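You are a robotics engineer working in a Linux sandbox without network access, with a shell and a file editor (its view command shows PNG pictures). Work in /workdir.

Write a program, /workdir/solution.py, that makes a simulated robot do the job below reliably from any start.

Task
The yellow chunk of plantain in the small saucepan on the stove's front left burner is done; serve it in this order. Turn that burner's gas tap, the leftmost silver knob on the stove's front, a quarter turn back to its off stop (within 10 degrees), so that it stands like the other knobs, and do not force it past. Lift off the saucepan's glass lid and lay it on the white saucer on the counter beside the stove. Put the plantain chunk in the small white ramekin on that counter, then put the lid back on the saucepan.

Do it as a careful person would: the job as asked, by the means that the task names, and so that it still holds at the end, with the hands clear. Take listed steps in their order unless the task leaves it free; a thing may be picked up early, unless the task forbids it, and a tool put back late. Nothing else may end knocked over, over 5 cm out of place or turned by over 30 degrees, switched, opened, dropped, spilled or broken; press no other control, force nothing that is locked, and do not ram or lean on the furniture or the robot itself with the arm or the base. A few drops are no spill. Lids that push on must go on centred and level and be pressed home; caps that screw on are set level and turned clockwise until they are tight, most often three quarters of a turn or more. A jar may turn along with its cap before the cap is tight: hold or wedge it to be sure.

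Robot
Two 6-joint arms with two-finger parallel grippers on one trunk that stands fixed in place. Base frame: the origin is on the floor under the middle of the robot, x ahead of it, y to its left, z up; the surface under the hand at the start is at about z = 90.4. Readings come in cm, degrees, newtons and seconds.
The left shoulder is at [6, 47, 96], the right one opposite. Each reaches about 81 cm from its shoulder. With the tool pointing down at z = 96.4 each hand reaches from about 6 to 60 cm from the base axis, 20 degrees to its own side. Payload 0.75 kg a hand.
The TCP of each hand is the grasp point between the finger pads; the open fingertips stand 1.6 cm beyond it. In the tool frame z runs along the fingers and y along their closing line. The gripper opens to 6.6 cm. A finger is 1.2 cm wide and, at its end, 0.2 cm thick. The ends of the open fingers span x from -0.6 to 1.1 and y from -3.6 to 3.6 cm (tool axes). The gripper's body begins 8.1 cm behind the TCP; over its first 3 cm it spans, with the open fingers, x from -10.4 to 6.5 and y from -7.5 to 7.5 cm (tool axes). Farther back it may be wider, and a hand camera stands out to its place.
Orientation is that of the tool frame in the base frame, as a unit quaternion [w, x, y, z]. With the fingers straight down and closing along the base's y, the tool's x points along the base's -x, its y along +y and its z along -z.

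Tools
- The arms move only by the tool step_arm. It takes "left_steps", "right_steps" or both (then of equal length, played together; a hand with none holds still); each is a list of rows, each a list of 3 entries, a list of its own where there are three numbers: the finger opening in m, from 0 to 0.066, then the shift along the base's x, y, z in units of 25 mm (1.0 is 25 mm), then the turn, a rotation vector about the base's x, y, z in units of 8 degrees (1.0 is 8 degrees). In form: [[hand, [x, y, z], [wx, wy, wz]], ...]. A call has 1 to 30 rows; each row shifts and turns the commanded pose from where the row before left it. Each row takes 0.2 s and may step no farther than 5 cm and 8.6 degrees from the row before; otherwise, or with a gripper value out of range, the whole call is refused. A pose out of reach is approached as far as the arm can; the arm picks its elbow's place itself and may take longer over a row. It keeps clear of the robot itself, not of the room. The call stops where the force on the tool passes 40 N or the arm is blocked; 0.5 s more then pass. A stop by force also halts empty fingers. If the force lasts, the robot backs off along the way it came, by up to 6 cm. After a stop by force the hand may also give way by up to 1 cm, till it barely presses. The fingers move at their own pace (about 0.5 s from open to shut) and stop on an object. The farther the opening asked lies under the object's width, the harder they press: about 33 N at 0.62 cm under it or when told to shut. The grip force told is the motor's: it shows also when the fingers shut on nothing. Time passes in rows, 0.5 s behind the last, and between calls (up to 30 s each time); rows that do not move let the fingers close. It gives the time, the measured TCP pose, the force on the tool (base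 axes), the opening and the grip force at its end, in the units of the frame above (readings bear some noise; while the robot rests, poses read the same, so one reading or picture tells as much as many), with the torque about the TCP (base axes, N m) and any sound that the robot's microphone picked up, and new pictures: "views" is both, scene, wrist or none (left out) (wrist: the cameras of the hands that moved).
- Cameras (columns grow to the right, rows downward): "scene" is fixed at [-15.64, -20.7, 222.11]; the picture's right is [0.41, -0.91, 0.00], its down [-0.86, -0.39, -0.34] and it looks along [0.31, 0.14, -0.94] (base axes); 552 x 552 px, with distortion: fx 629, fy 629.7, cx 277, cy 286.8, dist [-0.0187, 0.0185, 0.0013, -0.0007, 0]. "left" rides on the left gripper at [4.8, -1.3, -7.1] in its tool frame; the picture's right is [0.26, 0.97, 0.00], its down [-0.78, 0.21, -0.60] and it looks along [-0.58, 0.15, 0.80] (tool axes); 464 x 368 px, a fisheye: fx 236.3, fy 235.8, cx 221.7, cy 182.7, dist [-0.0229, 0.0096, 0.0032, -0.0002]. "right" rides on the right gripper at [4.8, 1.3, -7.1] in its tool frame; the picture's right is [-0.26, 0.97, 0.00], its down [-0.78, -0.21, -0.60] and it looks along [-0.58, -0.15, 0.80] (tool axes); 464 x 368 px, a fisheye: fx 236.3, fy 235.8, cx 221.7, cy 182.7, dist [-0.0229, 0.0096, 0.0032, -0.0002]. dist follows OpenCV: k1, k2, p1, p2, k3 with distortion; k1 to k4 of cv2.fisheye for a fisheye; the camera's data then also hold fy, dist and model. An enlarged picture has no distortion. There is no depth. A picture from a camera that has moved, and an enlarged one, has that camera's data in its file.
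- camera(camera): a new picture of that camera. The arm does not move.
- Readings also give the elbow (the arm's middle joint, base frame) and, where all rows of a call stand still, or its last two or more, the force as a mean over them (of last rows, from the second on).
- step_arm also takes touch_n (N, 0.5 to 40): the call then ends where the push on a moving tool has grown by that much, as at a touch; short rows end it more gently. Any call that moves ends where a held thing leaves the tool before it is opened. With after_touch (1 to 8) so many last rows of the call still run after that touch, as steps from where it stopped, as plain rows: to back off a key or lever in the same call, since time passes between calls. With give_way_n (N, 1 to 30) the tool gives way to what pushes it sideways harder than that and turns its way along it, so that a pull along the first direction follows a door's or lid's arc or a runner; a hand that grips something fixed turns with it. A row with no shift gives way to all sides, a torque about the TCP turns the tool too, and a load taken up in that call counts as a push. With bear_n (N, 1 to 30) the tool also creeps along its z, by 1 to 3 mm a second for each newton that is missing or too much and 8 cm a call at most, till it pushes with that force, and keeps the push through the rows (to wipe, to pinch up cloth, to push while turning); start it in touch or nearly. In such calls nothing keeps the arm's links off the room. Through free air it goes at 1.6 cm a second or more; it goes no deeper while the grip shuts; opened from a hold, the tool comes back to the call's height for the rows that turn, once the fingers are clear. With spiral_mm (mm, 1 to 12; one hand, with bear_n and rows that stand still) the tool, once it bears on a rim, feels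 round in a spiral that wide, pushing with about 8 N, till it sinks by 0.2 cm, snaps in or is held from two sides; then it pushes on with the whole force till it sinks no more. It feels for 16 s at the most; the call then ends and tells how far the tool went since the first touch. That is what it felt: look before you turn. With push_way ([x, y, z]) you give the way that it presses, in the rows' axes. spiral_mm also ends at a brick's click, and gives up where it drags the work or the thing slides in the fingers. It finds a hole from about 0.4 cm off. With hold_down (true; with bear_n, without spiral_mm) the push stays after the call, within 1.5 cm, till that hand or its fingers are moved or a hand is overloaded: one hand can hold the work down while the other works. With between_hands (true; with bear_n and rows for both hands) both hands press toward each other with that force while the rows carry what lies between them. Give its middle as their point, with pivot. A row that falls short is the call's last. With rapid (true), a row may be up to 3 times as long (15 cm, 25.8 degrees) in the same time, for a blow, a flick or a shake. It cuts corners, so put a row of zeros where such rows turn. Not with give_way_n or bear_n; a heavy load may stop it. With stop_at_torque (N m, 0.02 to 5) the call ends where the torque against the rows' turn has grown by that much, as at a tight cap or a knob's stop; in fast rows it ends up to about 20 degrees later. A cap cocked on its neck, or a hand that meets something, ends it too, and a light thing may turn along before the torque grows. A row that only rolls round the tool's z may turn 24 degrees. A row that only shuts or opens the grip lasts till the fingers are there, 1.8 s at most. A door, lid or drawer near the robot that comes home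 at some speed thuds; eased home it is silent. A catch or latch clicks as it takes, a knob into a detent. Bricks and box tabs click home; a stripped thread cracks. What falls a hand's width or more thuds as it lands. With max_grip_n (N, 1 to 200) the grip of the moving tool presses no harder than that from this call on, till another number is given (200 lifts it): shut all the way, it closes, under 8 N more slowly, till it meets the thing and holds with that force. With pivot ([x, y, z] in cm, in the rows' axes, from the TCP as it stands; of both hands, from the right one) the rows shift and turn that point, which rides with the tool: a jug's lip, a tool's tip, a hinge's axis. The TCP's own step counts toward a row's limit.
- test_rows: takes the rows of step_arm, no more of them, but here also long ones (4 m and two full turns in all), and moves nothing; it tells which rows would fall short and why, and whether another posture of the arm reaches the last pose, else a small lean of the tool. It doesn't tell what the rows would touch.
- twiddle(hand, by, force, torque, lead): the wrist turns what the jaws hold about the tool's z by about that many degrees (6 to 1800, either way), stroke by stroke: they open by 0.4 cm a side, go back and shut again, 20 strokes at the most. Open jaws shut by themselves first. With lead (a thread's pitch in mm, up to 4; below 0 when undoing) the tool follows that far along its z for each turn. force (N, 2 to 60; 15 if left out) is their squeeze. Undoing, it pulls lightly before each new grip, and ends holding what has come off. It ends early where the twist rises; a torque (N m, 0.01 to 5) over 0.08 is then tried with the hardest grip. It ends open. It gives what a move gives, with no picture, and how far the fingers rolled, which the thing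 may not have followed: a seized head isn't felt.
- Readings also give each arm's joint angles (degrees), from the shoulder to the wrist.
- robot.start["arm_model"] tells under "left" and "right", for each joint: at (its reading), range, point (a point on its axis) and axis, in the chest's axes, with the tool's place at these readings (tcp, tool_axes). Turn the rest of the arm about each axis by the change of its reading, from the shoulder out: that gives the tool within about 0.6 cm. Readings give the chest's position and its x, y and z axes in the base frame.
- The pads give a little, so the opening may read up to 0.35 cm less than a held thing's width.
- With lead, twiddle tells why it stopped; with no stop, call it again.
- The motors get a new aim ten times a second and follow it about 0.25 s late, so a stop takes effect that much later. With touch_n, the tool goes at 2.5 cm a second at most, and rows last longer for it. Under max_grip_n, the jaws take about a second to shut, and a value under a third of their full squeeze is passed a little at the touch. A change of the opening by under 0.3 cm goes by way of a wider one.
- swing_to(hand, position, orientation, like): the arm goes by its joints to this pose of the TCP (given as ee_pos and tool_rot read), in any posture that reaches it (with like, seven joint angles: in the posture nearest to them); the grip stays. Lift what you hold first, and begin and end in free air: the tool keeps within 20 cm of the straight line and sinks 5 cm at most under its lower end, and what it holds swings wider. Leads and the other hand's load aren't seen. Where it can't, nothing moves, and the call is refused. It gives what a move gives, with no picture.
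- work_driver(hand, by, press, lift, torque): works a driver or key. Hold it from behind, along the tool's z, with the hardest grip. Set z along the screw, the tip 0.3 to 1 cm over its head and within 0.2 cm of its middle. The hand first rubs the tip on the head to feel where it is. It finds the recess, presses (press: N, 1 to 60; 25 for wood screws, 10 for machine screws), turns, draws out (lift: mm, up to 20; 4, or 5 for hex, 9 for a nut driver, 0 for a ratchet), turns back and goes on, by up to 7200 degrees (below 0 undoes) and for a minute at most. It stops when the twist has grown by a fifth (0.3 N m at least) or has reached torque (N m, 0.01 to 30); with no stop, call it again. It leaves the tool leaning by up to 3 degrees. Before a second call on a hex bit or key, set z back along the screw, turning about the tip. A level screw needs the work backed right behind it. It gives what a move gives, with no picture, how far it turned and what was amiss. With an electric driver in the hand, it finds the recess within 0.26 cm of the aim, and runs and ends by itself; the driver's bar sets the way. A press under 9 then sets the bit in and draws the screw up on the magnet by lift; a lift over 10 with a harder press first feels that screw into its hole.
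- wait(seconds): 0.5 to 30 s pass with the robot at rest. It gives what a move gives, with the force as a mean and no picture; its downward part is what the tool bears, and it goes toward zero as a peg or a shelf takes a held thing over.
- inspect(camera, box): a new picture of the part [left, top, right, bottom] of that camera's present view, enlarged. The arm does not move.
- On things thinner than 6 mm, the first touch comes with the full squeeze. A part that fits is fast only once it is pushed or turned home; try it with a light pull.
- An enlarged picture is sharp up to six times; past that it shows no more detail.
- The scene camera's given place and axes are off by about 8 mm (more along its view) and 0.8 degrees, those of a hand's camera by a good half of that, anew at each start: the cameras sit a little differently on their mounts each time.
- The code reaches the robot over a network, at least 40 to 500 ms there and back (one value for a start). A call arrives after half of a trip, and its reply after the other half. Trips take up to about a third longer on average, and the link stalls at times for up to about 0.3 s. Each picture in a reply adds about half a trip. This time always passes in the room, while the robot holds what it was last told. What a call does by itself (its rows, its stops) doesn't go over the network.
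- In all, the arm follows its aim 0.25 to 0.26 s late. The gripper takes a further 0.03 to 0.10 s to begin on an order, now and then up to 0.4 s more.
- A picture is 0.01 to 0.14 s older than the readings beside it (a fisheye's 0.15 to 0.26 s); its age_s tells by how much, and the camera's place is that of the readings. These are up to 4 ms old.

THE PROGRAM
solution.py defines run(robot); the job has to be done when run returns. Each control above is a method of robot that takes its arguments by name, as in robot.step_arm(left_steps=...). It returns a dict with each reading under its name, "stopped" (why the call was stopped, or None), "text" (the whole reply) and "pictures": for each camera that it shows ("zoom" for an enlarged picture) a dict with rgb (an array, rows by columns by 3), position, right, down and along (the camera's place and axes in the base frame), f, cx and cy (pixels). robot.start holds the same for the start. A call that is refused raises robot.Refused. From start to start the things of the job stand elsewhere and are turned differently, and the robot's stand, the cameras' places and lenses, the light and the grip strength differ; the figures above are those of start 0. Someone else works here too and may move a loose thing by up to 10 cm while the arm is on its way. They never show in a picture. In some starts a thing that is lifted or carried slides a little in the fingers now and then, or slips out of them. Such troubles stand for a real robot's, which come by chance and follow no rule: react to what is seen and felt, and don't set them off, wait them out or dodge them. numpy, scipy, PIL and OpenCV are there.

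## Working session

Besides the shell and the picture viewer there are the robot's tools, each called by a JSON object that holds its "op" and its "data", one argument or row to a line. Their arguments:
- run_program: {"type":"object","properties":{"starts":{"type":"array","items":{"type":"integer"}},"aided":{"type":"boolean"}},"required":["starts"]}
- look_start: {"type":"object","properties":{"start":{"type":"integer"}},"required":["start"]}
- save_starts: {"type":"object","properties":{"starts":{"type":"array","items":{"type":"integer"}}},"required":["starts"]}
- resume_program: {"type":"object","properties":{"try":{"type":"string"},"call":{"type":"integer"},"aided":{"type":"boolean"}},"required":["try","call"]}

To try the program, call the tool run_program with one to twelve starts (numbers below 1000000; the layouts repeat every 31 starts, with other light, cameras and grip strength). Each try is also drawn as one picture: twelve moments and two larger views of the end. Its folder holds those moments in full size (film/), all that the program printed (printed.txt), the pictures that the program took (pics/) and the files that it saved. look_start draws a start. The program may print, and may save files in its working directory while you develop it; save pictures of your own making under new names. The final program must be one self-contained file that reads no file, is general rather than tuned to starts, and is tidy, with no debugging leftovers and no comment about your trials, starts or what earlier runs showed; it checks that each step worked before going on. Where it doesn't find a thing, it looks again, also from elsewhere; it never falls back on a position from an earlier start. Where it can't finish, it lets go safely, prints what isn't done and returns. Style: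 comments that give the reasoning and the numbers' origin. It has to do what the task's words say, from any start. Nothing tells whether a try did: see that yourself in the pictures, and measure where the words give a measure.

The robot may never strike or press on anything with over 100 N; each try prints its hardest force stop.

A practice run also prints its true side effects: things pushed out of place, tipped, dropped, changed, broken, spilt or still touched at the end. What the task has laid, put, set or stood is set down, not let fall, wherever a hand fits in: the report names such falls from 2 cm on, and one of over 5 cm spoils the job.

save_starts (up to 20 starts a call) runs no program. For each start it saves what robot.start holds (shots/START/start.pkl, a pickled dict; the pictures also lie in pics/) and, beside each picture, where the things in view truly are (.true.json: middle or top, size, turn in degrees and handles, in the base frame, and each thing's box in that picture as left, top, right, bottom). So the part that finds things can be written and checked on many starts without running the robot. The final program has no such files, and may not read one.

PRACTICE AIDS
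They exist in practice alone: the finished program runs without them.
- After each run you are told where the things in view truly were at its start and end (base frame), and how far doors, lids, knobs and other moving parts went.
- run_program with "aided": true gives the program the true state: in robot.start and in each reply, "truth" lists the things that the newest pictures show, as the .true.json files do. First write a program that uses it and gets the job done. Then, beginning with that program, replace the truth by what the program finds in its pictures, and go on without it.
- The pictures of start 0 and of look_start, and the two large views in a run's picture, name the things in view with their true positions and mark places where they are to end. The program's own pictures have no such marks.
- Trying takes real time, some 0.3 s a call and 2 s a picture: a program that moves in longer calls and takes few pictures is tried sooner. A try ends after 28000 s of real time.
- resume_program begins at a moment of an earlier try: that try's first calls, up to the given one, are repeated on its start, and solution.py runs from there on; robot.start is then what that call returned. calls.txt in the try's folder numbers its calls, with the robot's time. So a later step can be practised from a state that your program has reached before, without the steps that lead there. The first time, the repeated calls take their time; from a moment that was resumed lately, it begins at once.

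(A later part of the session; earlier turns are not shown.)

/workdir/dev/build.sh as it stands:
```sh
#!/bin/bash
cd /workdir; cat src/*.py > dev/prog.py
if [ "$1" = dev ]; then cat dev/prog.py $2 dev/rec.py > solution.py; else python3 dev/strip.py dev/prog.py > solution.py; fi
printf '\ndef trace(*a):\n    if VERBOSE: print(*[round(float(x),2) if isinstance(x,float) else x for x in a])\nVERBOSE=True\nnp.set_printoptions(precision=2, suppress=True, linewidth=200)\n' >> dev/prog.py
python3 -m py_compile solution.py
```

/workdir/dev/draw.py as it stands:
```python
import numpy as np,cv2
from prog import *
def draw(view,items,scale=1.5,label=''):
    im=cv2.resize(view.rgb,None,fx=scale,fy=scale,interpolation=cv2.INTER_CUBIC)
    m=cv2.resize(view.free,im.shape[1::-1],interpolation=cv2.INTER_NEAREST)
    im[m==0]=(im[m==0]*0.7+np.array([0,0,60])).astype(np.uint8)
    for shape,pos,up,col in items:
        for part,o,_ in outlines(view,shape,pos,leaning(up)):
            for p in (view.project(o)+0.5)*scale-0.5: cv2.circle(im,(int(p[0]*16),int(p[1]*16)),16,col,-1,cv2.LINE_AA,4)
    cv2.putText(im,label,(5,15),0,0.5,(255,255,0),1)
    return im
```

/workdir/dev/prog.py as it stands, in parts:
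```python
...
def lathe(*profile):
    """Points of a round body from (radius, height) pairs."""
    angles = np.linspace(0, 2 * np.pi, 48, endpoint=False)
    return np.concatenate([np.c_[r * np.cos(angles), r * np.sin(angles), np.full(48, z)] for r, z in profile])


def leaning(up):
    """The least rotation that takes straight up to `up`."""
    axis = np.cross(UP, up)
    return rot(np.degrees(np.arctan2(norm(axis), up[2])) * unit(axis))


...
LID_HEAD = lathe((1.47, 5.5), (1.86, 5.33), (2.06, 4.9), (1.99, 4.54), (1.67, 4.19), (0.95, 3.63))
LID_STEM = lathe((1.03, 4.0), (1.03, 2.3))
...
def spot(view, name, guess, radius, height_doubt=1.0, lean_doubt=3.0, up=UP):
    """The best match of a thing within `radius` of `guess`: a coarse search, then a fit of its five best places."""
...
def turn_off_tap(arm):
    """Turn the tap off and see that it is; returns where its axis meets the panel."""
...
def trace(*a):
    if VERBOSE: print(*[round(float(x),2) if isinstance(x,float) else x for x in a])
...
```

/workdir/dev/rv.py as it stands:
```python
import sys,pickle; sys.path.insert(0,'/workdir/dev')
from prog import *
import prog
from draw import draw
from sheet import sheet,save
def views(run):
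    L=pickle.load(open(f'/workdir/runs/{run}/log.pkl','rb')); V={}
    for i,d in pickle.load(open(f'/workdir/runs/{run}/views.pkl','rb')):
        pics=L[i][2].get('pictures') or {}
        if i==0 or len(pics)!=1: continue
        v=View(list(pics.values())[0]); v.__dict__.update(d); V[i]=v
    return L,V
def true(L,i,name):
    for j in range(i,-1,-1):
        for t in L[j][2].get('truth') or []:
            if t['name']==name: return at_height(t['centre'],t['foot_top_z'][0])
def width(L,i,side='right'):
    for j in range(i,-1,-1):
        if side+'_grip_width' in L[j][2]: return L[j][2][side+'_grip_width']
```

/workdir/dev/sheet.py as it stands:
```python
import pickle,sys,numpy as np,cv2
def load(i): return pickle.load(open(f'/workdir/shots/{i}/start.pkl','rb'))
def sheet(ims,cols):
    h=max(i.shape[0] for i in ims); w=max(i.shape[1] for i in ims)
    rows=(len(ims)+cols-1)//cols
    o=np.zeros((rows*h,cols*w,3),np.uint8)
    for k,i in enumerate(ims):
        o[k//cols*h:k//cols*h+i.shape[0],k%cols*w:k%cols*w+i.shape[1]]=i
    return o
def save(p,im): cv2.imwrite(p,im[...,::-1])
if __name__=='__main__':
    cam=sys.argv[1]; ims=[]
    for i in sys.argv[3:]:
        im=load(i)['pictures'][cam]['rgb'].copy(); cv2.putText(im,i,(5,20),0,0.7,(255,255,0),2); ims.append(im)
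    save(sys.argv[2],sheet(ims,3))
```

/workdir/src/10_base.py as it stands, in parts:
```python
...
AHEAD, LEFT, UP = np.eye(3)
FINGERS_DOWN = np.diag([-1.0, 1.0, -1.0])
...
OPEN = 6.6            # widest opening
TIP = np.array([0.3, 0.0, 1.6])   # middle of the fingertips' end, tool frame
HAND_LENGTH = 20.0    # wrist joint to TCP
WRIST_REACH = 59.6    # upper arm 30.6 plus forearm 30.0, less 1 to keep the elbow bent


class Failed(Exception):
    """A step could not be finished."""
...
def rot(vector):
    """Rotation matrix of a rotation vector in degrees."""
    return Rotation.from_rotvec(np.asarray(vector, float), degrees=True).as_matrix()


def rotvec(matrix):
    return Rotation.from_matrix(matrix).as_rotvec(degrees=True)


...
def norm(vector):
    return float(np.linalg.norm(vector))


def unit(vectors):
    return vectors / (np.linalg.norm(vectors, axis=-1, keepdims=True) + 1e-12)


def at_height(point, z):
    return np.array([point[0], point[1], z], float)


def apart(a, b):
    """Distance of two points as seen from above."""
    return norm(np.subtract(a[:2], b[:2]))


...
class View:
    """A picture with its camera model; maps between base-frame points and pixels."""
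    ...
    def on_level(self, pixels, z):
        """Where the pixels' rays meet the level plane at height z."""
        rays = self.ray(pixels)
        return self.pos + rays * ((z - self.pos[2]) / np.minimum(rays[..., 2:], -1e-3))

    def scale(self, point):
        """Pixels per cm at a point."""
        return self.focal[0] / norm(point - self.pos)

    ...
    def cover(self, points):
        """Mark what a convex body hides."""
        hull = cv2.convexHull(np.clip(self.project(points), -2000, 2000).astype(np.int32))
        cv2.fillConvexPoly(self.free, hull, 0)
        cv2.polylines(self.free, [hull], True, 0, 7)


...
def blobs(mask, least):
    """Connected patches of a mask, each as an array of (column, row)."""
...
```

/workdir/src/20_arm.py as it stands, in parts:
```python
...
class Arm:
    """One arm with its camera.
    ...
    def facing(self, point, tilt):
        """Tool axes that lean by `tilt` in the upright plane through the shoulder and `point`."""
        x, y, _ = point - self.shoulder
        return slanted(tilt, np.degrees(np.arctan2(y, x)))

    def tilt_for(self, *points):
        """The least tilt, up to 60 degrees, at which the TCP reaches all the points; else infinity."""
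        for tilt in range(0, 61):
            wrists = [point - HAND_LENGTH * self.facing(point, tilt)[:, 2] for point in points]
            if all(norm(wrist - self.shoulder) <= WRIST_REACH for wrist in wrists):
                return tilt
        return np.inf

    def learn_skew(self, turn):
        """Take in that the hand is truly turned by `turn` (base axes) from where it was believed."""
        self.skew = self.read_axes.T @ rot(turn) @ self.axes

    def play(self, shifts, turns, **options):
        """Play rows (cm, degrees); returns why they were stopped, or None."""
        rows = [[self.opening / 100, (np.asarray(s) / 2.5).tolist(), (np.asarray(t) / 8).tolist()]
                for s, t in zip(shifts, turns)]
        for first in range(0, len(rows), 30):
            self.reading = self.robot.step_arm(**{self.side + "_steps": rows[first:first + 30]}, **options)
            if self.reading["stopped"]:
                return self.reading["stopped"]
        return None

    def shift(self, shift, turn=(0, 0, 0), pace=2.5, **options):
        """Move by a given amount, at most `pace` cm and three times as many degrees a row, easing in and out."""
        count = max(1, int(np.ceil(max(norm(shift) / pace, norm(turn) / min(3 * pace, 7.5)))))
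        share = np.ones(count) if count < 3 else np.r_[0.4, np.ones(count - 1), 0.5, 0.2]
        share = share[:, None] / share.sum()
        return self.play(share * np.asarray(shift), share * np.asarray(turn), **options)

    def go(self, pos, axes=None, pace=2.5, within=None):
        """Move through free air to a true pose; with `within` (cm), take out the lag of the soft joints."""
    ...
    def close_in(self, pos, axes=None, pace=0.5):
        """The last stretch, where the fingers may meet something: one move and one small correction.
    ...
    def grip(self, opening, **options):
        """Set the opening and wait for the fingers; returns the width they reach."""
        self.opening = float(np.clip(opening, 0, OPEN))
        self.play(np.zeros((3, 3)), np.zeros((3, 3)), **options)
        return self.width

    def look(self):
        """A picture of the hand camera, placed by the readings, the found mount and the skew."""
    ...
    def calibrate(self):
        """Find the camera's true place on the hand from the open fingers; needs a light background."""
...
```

{"op": "run_program", "data": {
  "starts": [0,1],
  "aided": true
}}

```text
start 0: the program ran to its end; ended at 120 s after 64 calls; force stops 0; side effects: none; picture: runs/010_start0/film.png
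truly, at the start (base frame, cm): front left burner knob middle [28.1, -27.4, 85.4], turned to 90.0 degrees (shut 0.0, open 160.0); saucepan lid middle [43.5, -30.8, 103.0], turned -90.0 degrees; saucer middle [54.6, -3.6, 90.9], turned 97.0 degrees; fried plantain chunk middle [43.5, -30.8, 95.3], turned -90.0 degrees; ramekin middle [36.9, -1.3, 92.5], turned 55.0 degrees; saucepan middle [41.1, -36.7, 97.5], turned -112.0 degrees; stew pot lid middle [47.5, -59.0, 104.3], turned -90.0 degrees; oven knob middle [28.1, -45.0, 85.4], turned to 0.0 degrees (shut 0.0, open 210.0); back left burner knob middle [28.1, -34.9, 85.4], turned to 0.0 degrees (shut 0.0, open 160.0); stew pot middle [47.5, -59.0, 97.7], turned -30.0 degrees; back right burner knob middle [28.1, -54.8, 85.4], turned to 0.0 degrees (shut 0.0, open 160.0); spark button middle [28.5, -21.0, 85.1], slid to -0.0 (shut 0.0, open 0.4); front right burner knob middle [28.1, -62.6, 85.4], turned to 0.0 degrees (shut 0.0, open 160.0); tall pot lid middle [68.5, -31.8, 108.0], turned -90.0 degrees; tall pot middle [68.5, -31.8, 99.6], turned -70.0 degrees
truly, at the end (base frame, cm): front left burner knob middle [28.1, -27.4, 85.4], turned to 90.0 degrees (shut 0.0, open 160.0); saucepan lid middle [43.5, -30.8, 103.0], turned -90.0 degrees; saucer middle [54.6, -3.6, 90.9], turned 97.0 degrees; fried plantain chunk middle [43.5, -30.8, 95.3], turned -90.0 degrees; ramekin middle [36.9, -1.3, 92.5], turned 55.0 degrees; saucepan middle [41.1, -36.7, 97.5], turned -112.0 degrees; stew pot lid middle [47.5, -59.0, 104.3], turned -90.0 degrees; stew pot middle [47.5, -59.0, 97.7], turned -30.0 degrees; oven knob middle [28.1, -45.0, 85.4], turned to 0.0 degrees (shut 0.0, open 210.0); back left burner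 knob middle [28.1, -34.9, 85.4], turned to 0.0 degrees (shut 0.0, open 160.0); back right burner knob middle [28.1, -54.8, 85.4], turned to 0.0 degrees (shut 0.0, open 160.0); front right burner knob middle [28.1, -62.6, 85.4], turned to 0.0 degrees (shut 0.0, open 160.0); spark button middle [28.5, -21.0, 85.1], slid to -0.0 (shut 0.0, open 0.4); tall pot lid middle [68.5, -31.8, 108.0], turned -90.0 degrees
truly, parts that move: front left burner knob turns from 0 (shut) to 160 (open) degrees: 90 at the start, 90 to 90 on the way, 90 at the end; oven knob turns from 0 (shut) to 210 (open) degrees: 0 at the start, 0 to 0 on the way, 0 at the end; back left burner knob turns from 0 (shut) to 160 (open) degrees: 0 at the start, 0 to 0 on the way, 0 at the end; back right burner knob turns from 0 (shut) to 160 (open) degrees: 0 at the start, 0 to 0 on the way, 0 at the end; spark button slides from 0 (shut) to 4 (open) mm: -0 at the start, -0 to -0 on the way, -0 at the end; front right burner knob turns from 0 (shut) to 160 (open) degrees: 0 at the start, 0 to 0 on the way, 0 at the end; gas lighter trigger slides from 0 (shut) to 4 (open) mm: -0 at the start, -0 to -0 on the way, -0 at the end

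start 1: the program ran to its end; ended at 115 s after 64 calls; force stops 0; side effects: none; picture: runs/010_start1/film.png
truly, at the start (base frame, cm): front left burner knob middle [28.1, -32.4, 85.4], turned to 90.0 degrees (shut 0.0, open 160.0); saucepan lid middle [43.5, -35.8, 103.0], turned -90.0 degrees; saucer middle [55.7, -8.3, 90.9], turned 56.0 degrees; fried plantain chunk middle [43.5, -35.8, 95.3], turned -90.0 degrees; ramekin middle [36.6, -5.1, 92.5], turned -172.0 degrees; saucepan middle [41.1, -41.7, 97.5], turned -112.0 degrees; spark button middle [28.5, -26.0, 85.1], slid to -0.0 (shut 0.0, open 0.4); back left burner knob middle [28.1, -39.9, 85.4], turned to 0.0 degrees (shut 0.0, open 160.0); oven knob middle [28.1, -50.0, 85.4], turned to 0.0 degrees (shut 0.0, open 210.0); stew pot lid middle [47.5, -64.0, 104.3], turned -90.0 degrees; gas valve middle [20.0, -75.8, 116.8], turned to -0.0 degrees (shut 0.0, open 90.0); tall pot lid middle [68.5, -36.8, 108.0], turned -90.0 degrees
truly, at the end (base frame, cm): front left burner knob middle [28.1, -32.4, 85.4], turned to 90.0 degrees (shut 0.0, open 160.0); saucepan lid middle [43.5, -35.8, 103.0], turned -90.0 degrees; saucer middle [55.7, -8.3, 90.9], turned 56.0 degrees; fried plantain chunk middle [43.5, -35.8, 95.3], turned -90.0 degrees; ramekin middle [36.6, -5.1, 92.5], turned -172.0 degrees; saucepan middle [41.1, -41.7, 97.5], turned -112.0 degrees; back left burner knob middle [28.1, -39.9, 85.4], turned to 0.0 degrees (shut 0.0, open 160.0); spark button middle [28.5, -26.0, 85.1], slid to -0.0 (shut 0.0, open 0.4); oven knob middle [28.1, -50.0, 85.4], turned to 0.0 degrees (shut 0.0, open 210.0); stew pot lid middle [47.5, -64.0, 104.3], turned -90.0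 degrees; gas valve middle [20.0, -75.8, 116.8], turned to -0.0 degrees (shut 0.0, open 90.0)
truly, parts that move: front left burner knob turns from 0 (shut) to 160 (open) degrees: 90 at the start, 90 to 90 on the way, 90 at the end; spark button slides from 0 (shut) to 4 (open) mm: -0 at the start, -0 to -0 on the way, -0 at the end; back left burner knob turns from 0 (shut) to 160 (open) degrees: 0 at the start, 0 to 0 on the way, 0 at the end; oven knob turns from 0 (shut) to 210 (open) degrees: 0 at the start, 0 to 0 on the way, 0 at the end; gas valve turns from 0 (shut) to 90 (open) degrees: -0 at the start, -0 to -0 on the way, -0 at the end
```

```bash
cd /workdir; cat runs/010_start0/trace.txt runs/010_start1/trace.txt; python3 dev/lg.py rows 010_start0 12 31 | cut -c1-130
```

```text
#6 right 54 elbow 65.80 ['22/0.1', '25/1.7', '24/1.7', '9/0.6', '24/0.6']
#12 right 56 elbow 57.50 ['27/0.2', '26/1.9', '28/1.9', '9/0.6', '26/0.7']
#18 right 57.50 elbow 48.70 ['31/0.1', '29/2.0', '28/1.9', '10/0.7', '31/0.6']
#24 right 58.70 elbow 39.70 ['32/0.2', '32/2.1', '33/2.2', '5/0.5', '35/0.5']
#30 right 59.50 elbow 31.30 ['35/1.0', '33/2.2', '36/2.2', '26/1.1', '36/1.1']
#38 left 54 elbow 65.70 ['15/0.1', '23/2.0', '19/1.9', '7/0.5', '20/0.6']
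#44 left 56 elbow 56.70 ['24/0.1', '25/2.2', '24/2.1', '7/0.6', '23/0.5']
#50 left 57.50 elbow 48.30 ['26/0.1', '27/2.3', '28/2.2', '6/0.5', '26/0.6']
#56 left 58.70 elbow 40.70 ['29/0.0', '29/2.4', '29/2.4', '9/0.3', '27/0.4']
#62 left 59.50 elbow 33.90 ['30/0.1', '31/2.4', '31/2.4', '12/0.2', '32/0.1']
#6 right 54 elbow 66.00 ['23/0.2', '25/1.4', '25/1.6', '9/0.5', '24/0.9']
#12 right 56 elbow 57.20 ['29/0.1', '27/1.6', '28/1.7', '9/0.7', '26/0.9']
#18 right 57.50 elbow 48.70 ['30/0.3', '30/1.7', '32/1.8', '9/0.5', '32/0.5']
#24 right 58.70 elbow 40.80 ['35/0.2', '32/1.8', '34/2.0', '12/0.7', '35/0.7']
#30 right 59.50 elbow 31.60 ['38/0.1', '34/2.0', '37/2.0', '23/0.6', '38/0.6']
#38 left 54 elbow 65.50 ['19/0.1', '22/1.7', '20/1.7', '5/0.6', '20/0.6']
#44 left 56 elbow 56.90 ['23/0.2', '23/1.9', '23/1.9', '7/0.5', '23/0.5']
#50 left 57.50 elbow 48.60 ['26/0.1', '26/2.0', '26/2.0', '7/0.5', '26/0.5']
#56 left 58.70 elbow 41.10 ['30/0.1', '27/2.2', '30/2.2', '8/0.4', '30/0.5']
#62 left 59.50 elbow 32.40 ['30/0.1', '29/2.2', '30/2.3', '19/1.0', '22/0.8']
12 r shift d [ 0.03 -0.06  1.88] w1 p [45.67, 0.57, 102.98] F [-16.3, -18.5, -7.3] g 6.61 0.2 
13 r go d [0. 0. 0.] w1 p [45.87, 0.48, 103.02] F [3.0, 2.8, 4.8] g 6.61 0.0 
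14 r shift d [1.09 1.32 0.62] w0 p [46.93, 1.79, 103.6] F [-18.2, -22.5, -10.6] g 6.61 0.0 
15 r shift d [-1.9  -2.28  0.04] w0 p [45.23, -0.11, 101.71] F [18.1, 22.2, 4.5] g 6.61 0.0 
16 r shift d [1.73 1.91 1.93] w2 p [46.61, 1.46, 105.46] F [-17.9, -19.7, -8.3] g 6.61 0.0 
17 r shift d [ 0.35  0.34 -4.32] w2 p [47.15, 1.86, 101.79] F [3.9, 4.9, 7.5] g 6.61 0.0 
18 r shift d [-0.19 -0.06  1.85] w1 p [46.98, 1.68, 103.01] F [-18.4, -22.8, -10.2] g 6.61 0.1 
19 r go d [0. 0. 0.] w0 p [47.0, 1.77, 103.09] F [3.4, 2.8, 5.0] g 6.61 0.2 
20 r shift d [0.81 1.04 0.55] w0 p [47.72, 2.7, 103.54] F [-19.0, -24.6, -9.4] g 6.61 0.0 
21 r shift d [-1.84 -2.18  0.1 ] w0 p [46.19, 0.91, 101.56] F [20.2, 23.6, 5.7] g 6.61 0.0 
22 r shift d [1.62 1.9  2.08] w2 p [47.55, 2.56, 105.78] F [-19.7, -24.0, -11.2] g 6.61 0.1 
23 r shift d [ 0.26  0.25 -4.64] w2 p [47.71, 2.86, 101.61] F [-1.0, 0.3, 4.8] g 6.61 0.0 
24 r shift d [ 0.1  -0.05  2.03] w1 p [47.78, 2.82, 103.14] F [-21.6, -25.4, -10.8] g 6.61 0.1 
25 r go d [0. 0. 0.] w1 p [47.88, 2.89, 102.16] F [14.9, 17.8, 8.8] g 6.61 0.0 
26 r shift d [0.49 0.59 1.48] w1 p [48.34, 3.35, 104.58] F [-21.2, -25.4, -10.5] g 6.61 0.1 
27 r shift d [-1.9  -2.16 -0.94] w1 p [46.66, 1.46, 101.49] F [20.3, 24.8, 6.7] g 6.61 0.1 
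28 r shift d [1.71 2.02 2.15] w2 p [48.17, 3.28, 105.77] F [-22.5, -25.1, -12.1] g 6.61 0.0 
29 r shift d [ 0.2   0.2  -4.63] w2 p [48.43, 3.52, 99.99] F [16.6, 18.0, 7.6] g 6.61 0.1 
30 r shift d [-0.06 -0.04  3.65] w1 p [48.43, 3.45, 104.73] F [-21.0, -26.6, -12.1] g 6.61 0.1 
31 r go d [-6.43 -7.66  8.  ] w0 p [42.41, -3.62, 111.45] F [15.5, 17.4, 8.4] g 6.61 0.2 
```

```bash
cd /workdir
python3 - <<'E'
s=open('src/10_base.py').read()
s=s.replace('''WRIST_REACH = 59.6    # upper arm 30.6 plus forearm 30.0, less 1 to keep the elbow bent
''','')
open('src/10_base.py','w').write(s)
s=open('src/20_arm.py').read()
a=s.index('    def tilt_for'); b=s.index('    def learn_skew')
s=s[:a]+'''    def in_reach(self, pos, axes):
        """`pos`, drawn level toward the shoulder as far as the wrist's reach asks.

        Upper arm and forearm make 60.6 cm, but near full stretch the joints' friction reads
        as almost the 40 N that stop a move. So the last of it is used only with a flat hand.
        """
        tilt = np.degrees(np.arccos(-axes[2, 2]))
        reach = np.interp(tilt, (20, 45), (56.5, 59.0))
        wrist = pos - HAND_LENGTH * axes[:, 2] - self.shoulder
        excess = norm(wrist[:2]) - np.sqrt(max(reach ** 2 - wrist[2] ** 2, 0))
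        return pos - max(excess, 0) * unit(at_height(wrist, 0))

    def tilt_for(self, *points):
        """The least tilt from 8 to 60 degrees at which the TCP reaches all the points; else infinity."""
        return next((tilt for tilt in range(8, 61)
                     if all(apart(p, self.in_reach(p, self.facing(p, tilt))) == 0 for p in points)), np.inf)

'''+s[b:]
s=s.replace('''    def play(self''','''    def level_by(self, sighting):
        """Learn the skew from a thing known to be level; returns where it then is."""
        turn = leaning(sighting.up).T
        self.learn_skew(rotvec(turn))
        return self.pos + turn @ (sighting.pos - self.pos)

    def play(self''')
open('src/20_arm.py','w').write(s)
E
cat > src/40_cook.py <<'E'
# ---------------------------------------------------------------- lid and plantain

# Measured heights and places (cm).
COUNTER = 90.0
BURNER = np.array([14.5, -3.4, 15.1])   # from the tap's pivot to the underside of the lid on its pan
SEAT = {"saucepan": 0.0, "ramekin": 5.0, "saucer": 1.1}   # the lid's underside over each thing's own place
PINCH = 4.65        # TCP over the lid's underside: just under the widest part of its knob
PAN_FLOOR = -6.7    # from the pan's place
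RAMEKIN_FLOOR = 0.4
CHUNK_MIDDLE = 1.7  # over what the plantain stands on
# The least contrast of an outline that counts as the thing itself.
SURE = {"lid": 0.45, "saucepan": 0.35, "saucer": 0.45, "ramekin": 0.45}


def cover_lid(view, lid):
    """Mark what the knob and the steel band of a held lid hide; the glass can be seen through."""
    turn = leaning(lid.up)
    for part in (LID_HEAD, LID_STEM):
        view.cover(lid.pos + part @ turn.T)
    band = (lid.pos + lathe((6.93, 0.93), (5.9, 1.09), (5.9, 0.0)) @ turn.T).reshape(3, 48, 3)
    for i in range(0, 48, 2):
        view.cover(band[:, [i - 2, i - 1, i]].reshape(-1, 3))


def yellow_patches(view):
    """Middle and area, in pixels, of each strongly yellow patch, the largest first."""
    r, g, b = np.moveaxis(view.smooth, 2, 0)
    mask = (g - b > 0.5 * g + 8) & (r < 1.6 * g)
    return sorted(((blob.mean(0), len(blob)) for blob in blobs(mask, 20)), key=lambda patch: -patch[1])


class Cook:
    """Keeps track of where the things are, and moves the lid and the plantain."""

    def __init__(self, robot):
        self.robot = robot
        self.right, self.left = Arm(robot, "right"), Arm(robot, "left")
        self.places = {}
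        self.lid_up = UP
        self.lid_on = "saucepan"
        self.scene_shift = np.zeros(3)

    # ---- finding things

    def take_stock(self, pivot):
        """Find the things in the first scene picture; the lid on its burner shows that camera's error."""
        burner = pivot + BURNER
        view = View(self.robot.start["pictures"]["scene"])
        lid = spot(view, "lid", burner, 6.0, 0.1, 0.1)
        trace("stock", burner, lid)
        if lid.score > SURE["lid"]:
            self.scene_shift = burner - lid.pos
        self.places = {"saucepan": burner, "lid": burner}
        view.pos = view.pos + self.scene_shift
        for name in ("saucer", "ramekin"):
            seen = spot(view, name, at_height(burner + [7, 31, 0], COUNTER), 30.0, 0.1, 0.1)
            trace("stock", name, seen)
            self.places[name] = seen.pos

    def survey(self, *names):
        """Look for things with the scene camera; returns whether all were seen."""
        view = View(self.robot.camera(camera="scene")["pictures"]["scene"])
        view.pos = view.pos + self.scene_shift
        found = 0
        for name in names:
            seen = spot(view, name, self.places[name], 14.0, 0.1, 0.1)
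            trace("survey", name, seen.pos, float(seen.score), seen.pos - self.places[name])
            if seen.score > SURE[name]:
                self.places[name] = seen.pos
                found += 1
        return found == len(names)

    def sight(self, arm, view, name, radius=3.0):
        """Find a thing near its last place in a hand camera's picture; returns the sighting or None."""
        seen = spot(view, name, self.places[name], radius, up=self.lid_up if name == "lid" else UP)
        trace("sight", name, seen.pos, "lean", np.degrees(seen.up[:2]), float(seen.score), "moved", seen.pos - self.places[name])
        if seen.score < SURE[name]:
            return None
        self.places[name] = seen.pos
        return seen

    # ---- moving about

    def travel(self, arm, pos, axes, hang):
        """Go to a pose, no higher than it takes for what hangs `hang` cm under the TCP to clear everything.

        A change of direction lets the soft joints drop the hand by up to 2 cm,
        so the way keeps 3 cm clear and is taken in short legs.
        """
        def over(point):
            top = self.places["saucepan"][2] + (5.5 if self.lid_on == "saucepan" else 0.8)
            ramp = max(0.0, apart(point, self.places["saucepan"]) - 17.0)   # two radii and a margin
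            floor = COUNTER + (10.5 if self.lid_on == "ramekin" else 5.0)
            return at_height(point, max(point[2], max(top - ramp, floor) + 3.0 + hang))

        start, first = arm.pos, arm.axes
        turn = rotvec(axes @ first.T)
        legs = int(np.ceil(apart(start, pos) / 9.0))
        if apart(start, pos) > 6.0:
            if over(start)[2] > start[2] + 1.0:
                arm.go(arm.in_reach(over(start), first), first, pace=1.5, within=1.0)
            for share in np.arange(1, legs + 1) / legs:
                between = rot(share * turn) @ first
                arm.go(arm.in_reach(over(start + share * (pos - start)), between), between, pace=2.0)
        arm.go(arm.in_reach(pos, axes), axes, pace=1.5, within=0.8)

    def park(self, arm):
        if norm(arm.pos - arm.home) > 3.0:
            arm.go(arm.in_reach(at_height(arm.pos, max(arm.pos[2], 113.0)), arm.axes))
            arm.go(arm.home, FINGERS_DOWN)

    # ---- the lid

    def lid_tilt(self, arm, *names):
        """The tilt at which an arm can lift the lid off each of the places."""
        seats = [self.places[name] + (SEAT.get(name, 0.0) + PINCH) * UP for name in names]
        return arm.tilt_for(*[seat + (7.0 if seat[2] > 103 else 3.0) * UP for seat in seats])

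    def plan_lid(self, goal):
        """Which arm takes the lid where next, and at what tilt.

        Only the right arm reaches the pan. Where the saucer is too far for it,
        the ramekin, which both reach, holds the lid while the arms change.
        """
        arms, plans = (self.right, self.left), []
        onward = min(self.lid_tilt(arm, "ramekin", goal) for arm in arms)
        for arm in arms:
            direct, halfway = self.lid_tilt(arm, "lid", goal), self.lid_tilt(arm, "lid", "ramekin")
            plans.append((direct, direct, arm, goal))
            if self.lid_on != "ramekin":
                plans.append((45.5 + max(halfway, onward) / 10, halfway, arm, "ramekin"))
        cost, tilt, arm, stop = min(plans, key=lambda plan: plan[0])
        trace("plan", arm.side, stop, tilt, [(p[0], p[2].side, p[3]) for p in plans])
        if cost == np.inf:
            raise Failed(f"no arm reaches both the lid and the {goal}")
        return arm, stop, tilt

    def pinch_pose(self, arm, tilt, back):
        axes = leaning(self.lid_up) @ arm.facing(self.places["lid"], tilt)
        return self.places["lid"] + PINCH * self.lid_up - back * axes[:, 2], axes

    def see_lid(self, arm):
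        seen = self.sight(arm, arm.look(), "lid")
        if seen is None:
            raise Failed("the lid was not where it had been")
        self.lid_up = seen.up
        if self.lid_on in ("saucepan", "ramekin"):
            self.places["lid"], self.lid_up = arm.level_by(seen), UP

    def held_lid(self, arm, view):
        """The lid in the fingers: its place and its up in the tool frame."""
        guess = arm.pos + arm.axes @ self.hold[0]
        lid = spot(view, "lid", guess, 1.0, 0.6, 5.0, arm.axes @ self.hold[1])
        trace("held", arm.axes.T @ (lid.pos - arm.pos), "lean", np.degrees(lid.up[:2]), float(lid.score), arm.width)
        if lid.score < SURE["lid"] - 0.1 or not 3.0 < arm.width < 4.5:
            raise Failed("the lid is not in the fingers")
        self.hold = arm.axes.T @ (lid.pos - arm.pos), arm.axes.T @ lid.up
        cover_lid(view, lid)

    def take_lid(self, arm, tilt):
        arm.grip(OPEN)
        self.travel(arm, *self.pinch_pose(arm, tilt, 10.0), hang=2.2)
        self.see_lid(arm)
        for back in (5.5, 2.5):
            pos, axes = self.pinch_pose(arm, tilt, back)
            arm.go(pos, axes, pace=1.0)
            self.see_lid(arm)
        if not arm.close_in(*self.pinch_pose(arm, tilt, 0.0)):
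            raise Failed("the fingers did not get round the lid's knob")
        trace("at knob", arm.pos - self.pinch_pose(arm, tilt, 0.0)[0])
        arm.grip(0, max_grip_n=200)
        self.hold = arm.axes.T @ (-PINCH * self.lid_up), arm.axes.T @ self.lid_up
        self.held_lid(arm, arm.look())
        if self.lid_on:
            self.places[self.lid_on] = at_height(self.places[self.lid_on] if self.lid_on != "saucepan" else self.places["lid"],
                                                 self.places["lid"][2] - SEAT[self.lid_on])
        self.lid_on = None
        arm.go(arm.in_reach(arm.pos + 3.0 * UP, arm.axes), pace=0.7, within=1.0)

    def seat_pose(self, arm, name, tilt, above, back=0.0):
        """The pose that holds the lid level, `above` its seat on a thing and `back` toward the shoulder."""
        place = self.places[name]
        axes = arm.facing(place, tilt)
        axes = leaning(axes @ self.hold[1]).T @ axes
        out = unit(at_height(place - arm.shoulder, 0))
        inward = np.cross(UP, out) * np.sign(arm.shoulder[1]) * (-1 if name == "saucepan" else 1)
        return place + (SEAT[name] + above) * UP + 0.2 * above * inward - back * out - axes @ self.hold[0], axes

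    def lay_lid(self, arm, name, tilt):
        self.travel(arm, *self.seat_pose(arm, name, tilt, 7.0, 4.0), hang=PINCH)
        for above in (7.0, 4.5, 2.7):
            view = arm.look()
            self.held_lid(arm, view)
            seen = self.sight(arm, view, name)
            if seen is None and above > 5:
                raise Failed(f"the {name} was not where it had been")
            pos, axes = self.seat_pose(arm, name, tilt, above - 0.0 if above > 5 else above)
            arm.go(arm.in_reach(pos, axes), axes, pace=1.0)
        view = arm.look()
        self.held_lid(arm, view)
        self.sight(arm, view, name)
        pos, axes = self.seat_pose(arm, name, tilt, 1.2)
        pos = at_height(self.seat_pose(arm, name, tilt, 0.0)[0], pos[2])
        arm.go(pos, axes, pace=0.5)
        trace("over seat", arm.pos - pos)
        arm.play(np.zeros((6, 3)), np.zeros((6, 3)), bear_n=2, push_way=[0, 0, -1])
        trace("on seat", arm.pos - pos + 1.2 * UP)
        arm.grip(OPEN)
        self.places["lid"], self.lid_up = arm.pos + arm.axes @ self.hold[0], UP
        arm.shift(-3.0 * arm.axes[:, 2], pace=1.0)
        arm.go(arm.in_reach(arm.pos - 5.0 * arm.axes[:, 2], arm.axes), pace=1.5)
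        seen = self.sight(arm, arm.look(), "lid")
        self.lid_on, self.lid_up = name, seen.up
        trace("laid", name, seen.pos - self.places[name] - SEAT[name] * UP, np.degrees(seen.up[:2]))

    def bring_lid(self, goal):
        while self.lid_on != goal:
            self.survey(*[name for name in ("saucer", "ramekin") if name != self.lid_on])
            arm, stop, tilt = self.plan_lid(goal)
            self.park(self.left if arm is self.right else self.right)
            if not arm.calibrate():
                raise Failed("camera")
            self.take_lid(arm, tilt)
            self.lay_lid(arm, stop, tilt)

    # ---- the plantain

    def serve_plantain(self):
        arm = self.right
        self.park(self.left)
        pan = self.places["saucepan"]
        tilt = arm.tilt_for(pan + 7.0 * UP)
        axes = arm.facing(pan, tilt)
        self.travel(arm, pan + 8.0 * UP, axes, hang=2.2)
        arm.grip(5.4)
        for above in (8.0, 4.0, 0.5):
            if above < 8:
                arm.go(arm.in_reach(at_height(chunk, pan[2] + above), axes), axes, pace=1.0)
            view = arm.look()
            if above > 3:
                pan = self.places["saucepan"] = arm.level_by(self.sight(arm, view, "saucepan"))
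                view = arm.look()
            patches = yellow_patches(view)
            chunk = at_height(view.on_level(patches[0][0], pan[2] + PAN_FLOOR + 3.0), pan[2] + PAN_FLOOR + CHUNK_MIDDLE)
            trace("chunk", chunk, chunk - pan, patches[:3], patches[0][1] / view.scale(chunk) ** 2)
        pos = chunk - axes @ (TIP - [0, 0, 0.3])
        arm.go(pos + 1.6 * UP, axes, pace=0.7)
        trace("at chunk", arm.close_in(pos, axes), arm.pos - pos)
        trace("width", arm.grip(0, max_grip_n=12))
        hold = arm.axes.T @ (chunk - arm.pos)
        arm.go(arm.in_reach(at_height(arm.pos, pan[2] + 5.0), axes), pace=1.0)
        ramekin = self.places["ramekin"]
        tilt = arm.tilt_for(ramekin + 8.0 * UP)
        trace("tilt", tilt)

        def pose(above):
            axes = arm.facing(self.places["ramekin"], tilt)
            out = unit(at_height(axes[:, 2], 0))
            middle = self.places["ramekin"] + (RAMEKIN_FLOOR + CHUNK_MIDDLE + 0.4 + 0.035 * tilt + above) * UP + 0.025 * tilt * out
            return middle - axes @ hold, axes

        pos, axes = pose(9.0)
        self.travel(arm, pos - 3.0 * unit(at_height(axes[:, 2], 0)), axes, hang=3.0)
        for above in (7.0, 4.5, 2.0):
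            view = arm.look()
            view.cover(arm.pos + arm.axes @ hold + lathe((2.3, -2.3), (2.3, 2.3)))
            seen = self.sight(arm, view, "ramekin")
            pos, axes = pose(above)
            arm.go(arm.in_reach(pos, axes), axes, pace=1.0)
        trace("at ramekin", arm.close_in(*pose(0.0)), arm.pos - pose(0.0)[0])
        arm.grip(arm.width + 0.9)
        arm.shift(-4.0 * arm.axes[:, 2], pace=1.0)
        arm.go(arm.in_reach(arm.pos - 6.0 * arm.axes[:, 2], arm.axes), pace=1.5)
        view = arm.look()
        self.sight(arm, view, "ramekin")
        patches = yellow_patches(view)
        trace("served", view.on_level(patches[0][0], self.places["ramekin"][2] + 3.4) - self.places["ramekin"], patches[:3])


E
cat > src/90_run.py <<'E'
def run(robot):
    cook = Cook(robot)
    cook.take_stock(turn_off_tap(cook.right))
    cook.bring_lid("saucer")
    cook.serve_plantain()
    cook.bring_lid("saucepan")
    cook.park(cook.right)
E
dev/build.sh dev
```

```text
(no output)
```

{"op": "run_program", "data": {
  "starts": [0,22,9],
  "aided": true
}}

```text
start 0: the program ran to its end; ended at 212 s after 138 calls; force stops 0; side effects: none; picture: runs/011_start0/film.png
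truly, at the start (base frame, cm): front left burner knob middle [28.1, -27.4, 85.4], turned to 90.0 degrees (shut 0.0, open 160.0); saucepan lid middle [43.5, -30.8, 103.0], turned -90.0 degrees; saucer middle [54.6, -3.6, 90.9], turned 97.0 degrees; fried plantain chunk middle [43.5, -30.8, 95.3], turned -90.0 degrees; ramekin middle [36.9, -1.3, 92.5], turned 55.0 degrees; saucepan middle [41.1, -36.7, 97.5], turned -112.0 degrees; stew pot lid middle [47.5, -59.0, 104.3], turned -90.0 degrees; oven knob middle [28.1, -45.0, 85.4], turned to 0.0 degrees (shut 0.0, open 210.0); back left burner knob middle [28.1, -34.9, 85.4], turned to 0.0 degrees (shut 0.0, open 160.0); stew pot middle [47.5, -59.0, 97.7], turned -30.0 degrees; back right burner knob middle [28.1, -54.8, 85.4], turned to 0.0 degrees (shut 0.0, open 160.0); spark button middle [28.5, -21.0, 85.1], slid to -0.0 (shut 0.0, open 0.4); front right burner knob middle [28.1, -62.6, 85.4], turned to 0.0 degrees (shut 0.0, open 160.0); tall pot lid middle [68.5, -31.8, 108.0], turned -90.0 degrees; tall pot middle [68.5, -31.8, 99.6], turned -70.0 degrees
truly, at the end (base frame, cm): front left burner knob middle [28.1, -27.4, 85.4], turned to -0.0 degrees (shut 0.0, open 160.0); saucepan lid middle [43.3, -30.8, 103.0], turned -91.0 degrees; saucer middle [54.6, -3.6, 90.9], turned 97.0 degrees; fried plantain chunk middle [36.9, -1.2, 92.1], turned -57.0 degrees; ramekin middle [36.9, -1.3, 92.5], turned 55.0 degrees; saucepan middle [41.1, -36.7, 97.5], turned -112.0 degrees; stew pot lid middle [47.5, -59.0, 104.3], turned -90.0 degrees; oven knob middle [28.1, -45.0, 85.4], turned to 0.0 degrees (shut 0.0, open 210.0); stew pot middle [47.5, -59.0, 97.7], turned -30.0 degrees; back left burner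 knob middle [28.1, -34.9, 85.4], turned to 0.0 degrees (shut 0.0, open 160.0); back right burner knob middle [28.1, -54.8, 85.4], turned to 0.0 degrees (shut 0.0, open 160.0); spark button middle [28.5, -21.0, 85.1], slid to -0.0 (shut 0.0, open 0.4); front right burner knob middle [28.1, -62.6, 85.4], turned to 0.0 degrees (shut 0.0, open 160.0); tall pot lid middle [68.5, -31.8, 108.0], turned -90.0 degrees; tall pot middle [68.5, -31.8, 99.6], turned -70.0 degrees
truly, parts that move: front left burner knob turns from 0 (shut) to 160 (open) degrees: 90 at the start, -0 to 90 on the way, -0 at the end; oven knob turns from 0 (shut) to 210 (open) degrees: 0 at the start, 0 to 0 on the way, 0 at the end; back left burner knob turns from 0 (shut) to 160 (open) degrees: 0 at the start, 0 to 0 on the way, 0 at the end; back right burner knob turns from 0 (shut) to 160 (open) degrees: 0 at the start, 0 to 0 on the way, 0 at the end; spark button slides from 0 (shut) to 4 (open) mm: -0 at the start, -0 to -0 on the way, -0 at the end; front right burner knob turns from 0 (shut) to 160 (open) degrees: 0 at the start, 0 to 0 on the way, 0 at the end; oven door turns from 0 (shut) to 88 (open) degrees: -0 at the start, -0 to -0 on the way, -0 at the end; hood fan turns from 0 (shut) to 360 (open) degrees: 0 at the start, 0 to 0 on the way, 0 at the end

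start 22: the program ran to its end; ended at 302 s after 222 calls; force stops 0; side effects: none; picture: runs/011_start22/film.png
truly, at the start (base frame, cm): front left burner knob middle [38.1, -17.4, 85.4], turned to 90.0 degrees (shut 0.0, open 160.0); saucepan lid middle [53.5, -20.8, 103.0], turned -90.0 degrees; saucer middle [63.8, 14.4, 90.9], turned -105.0 degrees; fried plantain chunk middle [53.5, -20.8, 95.3], turned -90.0 degrees; ramekin middle [47.4, 6.7, 92.5], turned 75.0 degrees; saucepan middle [51.1, -26.7, 97.5], turned -112.0 degrees; back left burner knob middle [38.1, -24.9, 85.4], turned to 0.0 degrees (shut 0.0, open 160.0); spark button middle [38.5, -11.0, 85.1], slid to -0.0 (shut 0.0, open 0.4); oven knob middle [38.1, -35.0, 85.4], turned to 0.0 degrees (shut 0.0, open 210.0); back right burner knob middle [38.1, -44.8, 85.4], turned to 0.0 degrees (shut 0.0, open 160.0); stew pot lid middle [57.5, -49.0, 104.3], turned -90.0 degrees
truly, at the end (base frame, cm): front left burner knob middle [38.1, -17.4, 85.4], turned to -0.0 degrees (shut 0.0, open 160.0); saucepan lid middle [53.1, -20.8, 103.1], turned -91.0 degrees; saucer middle [63.5, 14.6, 90.9], turned -105.0 degrees; fried plantain chunk middle [48.0, 7.7, 92.1], turned -66.0 degrees; ramekin middle [47.3, 6.7, 92.5], turned 76.0 degrees; saucepan middle [51.1, -26.7, 97.5], turned -112.0 degrees; back left burner knob middle [38.1, -24.9, 85.4], turned to 0.0 degrees (shut 0.0, open 160.0); spark button middle [38.5, -11.0, 85.1], slid to -0.0 (shut 0.0, open 0.4); oven knob middle [38.1, -35.0, 85.4], turned to 0.0 degrees (shut 0.0, open 210.0); gas valve middle [30.0, -60.8, 116.8], turned to -0.0 degrees (shut 0.0, open 90.0); back right burner knob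 middle [38.1, -44.8, 85.4], turned to 0.0 degrees (shut 0.0, open 160.0); stew pot lid middle [57.5, -49.0, 104.3], turned -90.0 degrees
truly, parts that move: front left burner knob turns from 0 (shut) to 160 (open) degrees: 90 at the start, -0 to 90 on the way, -0 at the end; back left burner knob turns from 0 (shut) to 160 (open) degrees: 0 at the start, 0 to 0 on the way, 0 at the end; spark button slides from 0 (shut) to 4 (open) mm: -0 at the start, -0 to -0 on the way, -0 at the end; oven knob turns from 0 (shut) to 210 (open) degrees: 0 at the start, 0 to 0 on the way, 0 at the end; back right burner knob turns from 0 (shut) to 160 (open) degrees: 0 at the start, 0 to 0 on the way, 0 at the end; front right burner knob turns from 0 (shut) to 160 (open) degrees: 0 at the start, 0 to 0 on the way, 0 at the end; oven door turns from 0 (shut) to 88 (open) degrees: -0 at the start, -0 to -0 on the way, -0 at the end; hood fan turns from 0 (shut) to 360 (open) degrees: 0 at the start, 0 to 0 on the way, 0 at the end

start 9: the program ran to its end; ended at 219 s after 137 calls; force stops 0; side effects: none; picture: runs/011_start9/film.png
truly, at the start (base frame, cm): front left burner knob middle [28.1, -17.4, 85.4], turned to 90.0 degrees (shut 0.0, open 160.0); saucepan lid middle [43.5, -20.8, 103.0], turned -90.0 degrees; saucer middle [51.4, 6.4, 90.9], turned -5.0 degrees; fried plantain chunk middle [43.5, -20.8, 95.3], turned -90.0 degrees; ramekin middle [35.4, 6.2, 92.5], turned 14.0 degrees; saucepan middle [41.1, -26.7, 97.5], turned -112.0 degrees; back left burner knob middle [28.1, -24.9, 85.4], turned to 0.0 degrees (shut 0.0, open 160.0); spark button middle [28.5, -11.0, 85.1], slid to -0.0 (shut 0.0, open 0.4); oven knob middle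 [28.1, -35.0, 85.4], turned to 0.0 degrees (shut 0.0, open 210.0); stew pot lid middle [47.5, -49.0, 104.3], turned -90.0 degrees; stew pot middle [47.5, -49.0, 97.7], turned -30.0 degrees; back right burner knob middle [28.1, -44.8, 85.4], turned to 0.0 degrees (shut 0.0, open 160.0); tall pot lid middle [68.5, -21.8, 108.0], turned -90.0 degrees; tall pot middle [68.5, -21.8, 99.6], turned -70.0 degrees; front right burner knob middle [28.1, -52.6, 85.4], turned to 0.0 degrees (shut 0.0, open 160.0)
truly, at the end (base frame, cm): front left burner knob middle [28.1, -17.4, 85.4], turned to -0.0 degrees (shut 0.0, open 160.0); saucepan lid middle [43.2, -20.9, 103.1], turned -81.0 degrees; saucer middle [51.2, 6.3, 90.9], turned -5.0 degrees; fried plantain chunk middle [36.2, 7.0, 92.1], turned -61.0 degrees; ramekin middle [35.4, 6.2, 92.5], turned 14.0 degrees; saucepan middle [41.1, -26.7, 97.5], turned -112.0 degrees; back left burner knob middle [28.1, -24.9, 85.4], turned to 0.0 degrees (shut 0.0, open 160.0); spark button middle [28.5, -11.0, 85.1], slid to -0.0 (shut 0.0, open 0.4); oven knob middle [28.1, -35.0, 85.4], turned to 0.0 degrees (shut 0.0, open 210.0); stew pot lid middle [47.5, -49.0, 104.3], turned -90.0 degrees; stew pot middle [47.5, -49.0, 97.7], turned -30.0 degrees; back right burner knob middle [28.1, -44.8, 85.4], turned to 0.0 degrees (shut 0.0, open 160.0); tall pot lid middle [68.5, -21.8, 108.0], turned -90.0 degrees; tall pot middle [68.5, -21.8, 99.6], turned -70.0 degrees
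truly, parts that move: front left burner knob turns from 0 (shut) to 160 (open) degrees: 90 at the start, -0 to 90 on the way, -0 at the end; back left burner knob turns from 0 (shut) to 160 (open) degrees: 0 at the start, 0 to 0 on the way, 0 at the end; spark button slides from 0 (shut) to 4 (open) mm: -0 at the start, -0 to -0 on the way, -0 at the end; oven knob turns from 0 (shut) to 210 (open) degrees: 0 at the start, 0 to 0 on the way, 0 at the end; back right burner knob turns from 0 (shut) to 160 (open) degrees: 0 at the start, 0 to 0 on the way, 0 at the end; front right burner knob turns from 0 (shut) to 160 (open) degrees: 0 at the start, 0 to 0 on the way, 0 at the end; oven door turns from 0 (shut) to 88 (open) degrees: -0 at the start, -0 to -0 on the way, -0 at the end; hood fan turns from 0 (shut) to 360 (open) degrees: 0 at the start, 0 to 0 on the way, 0 at the end
```

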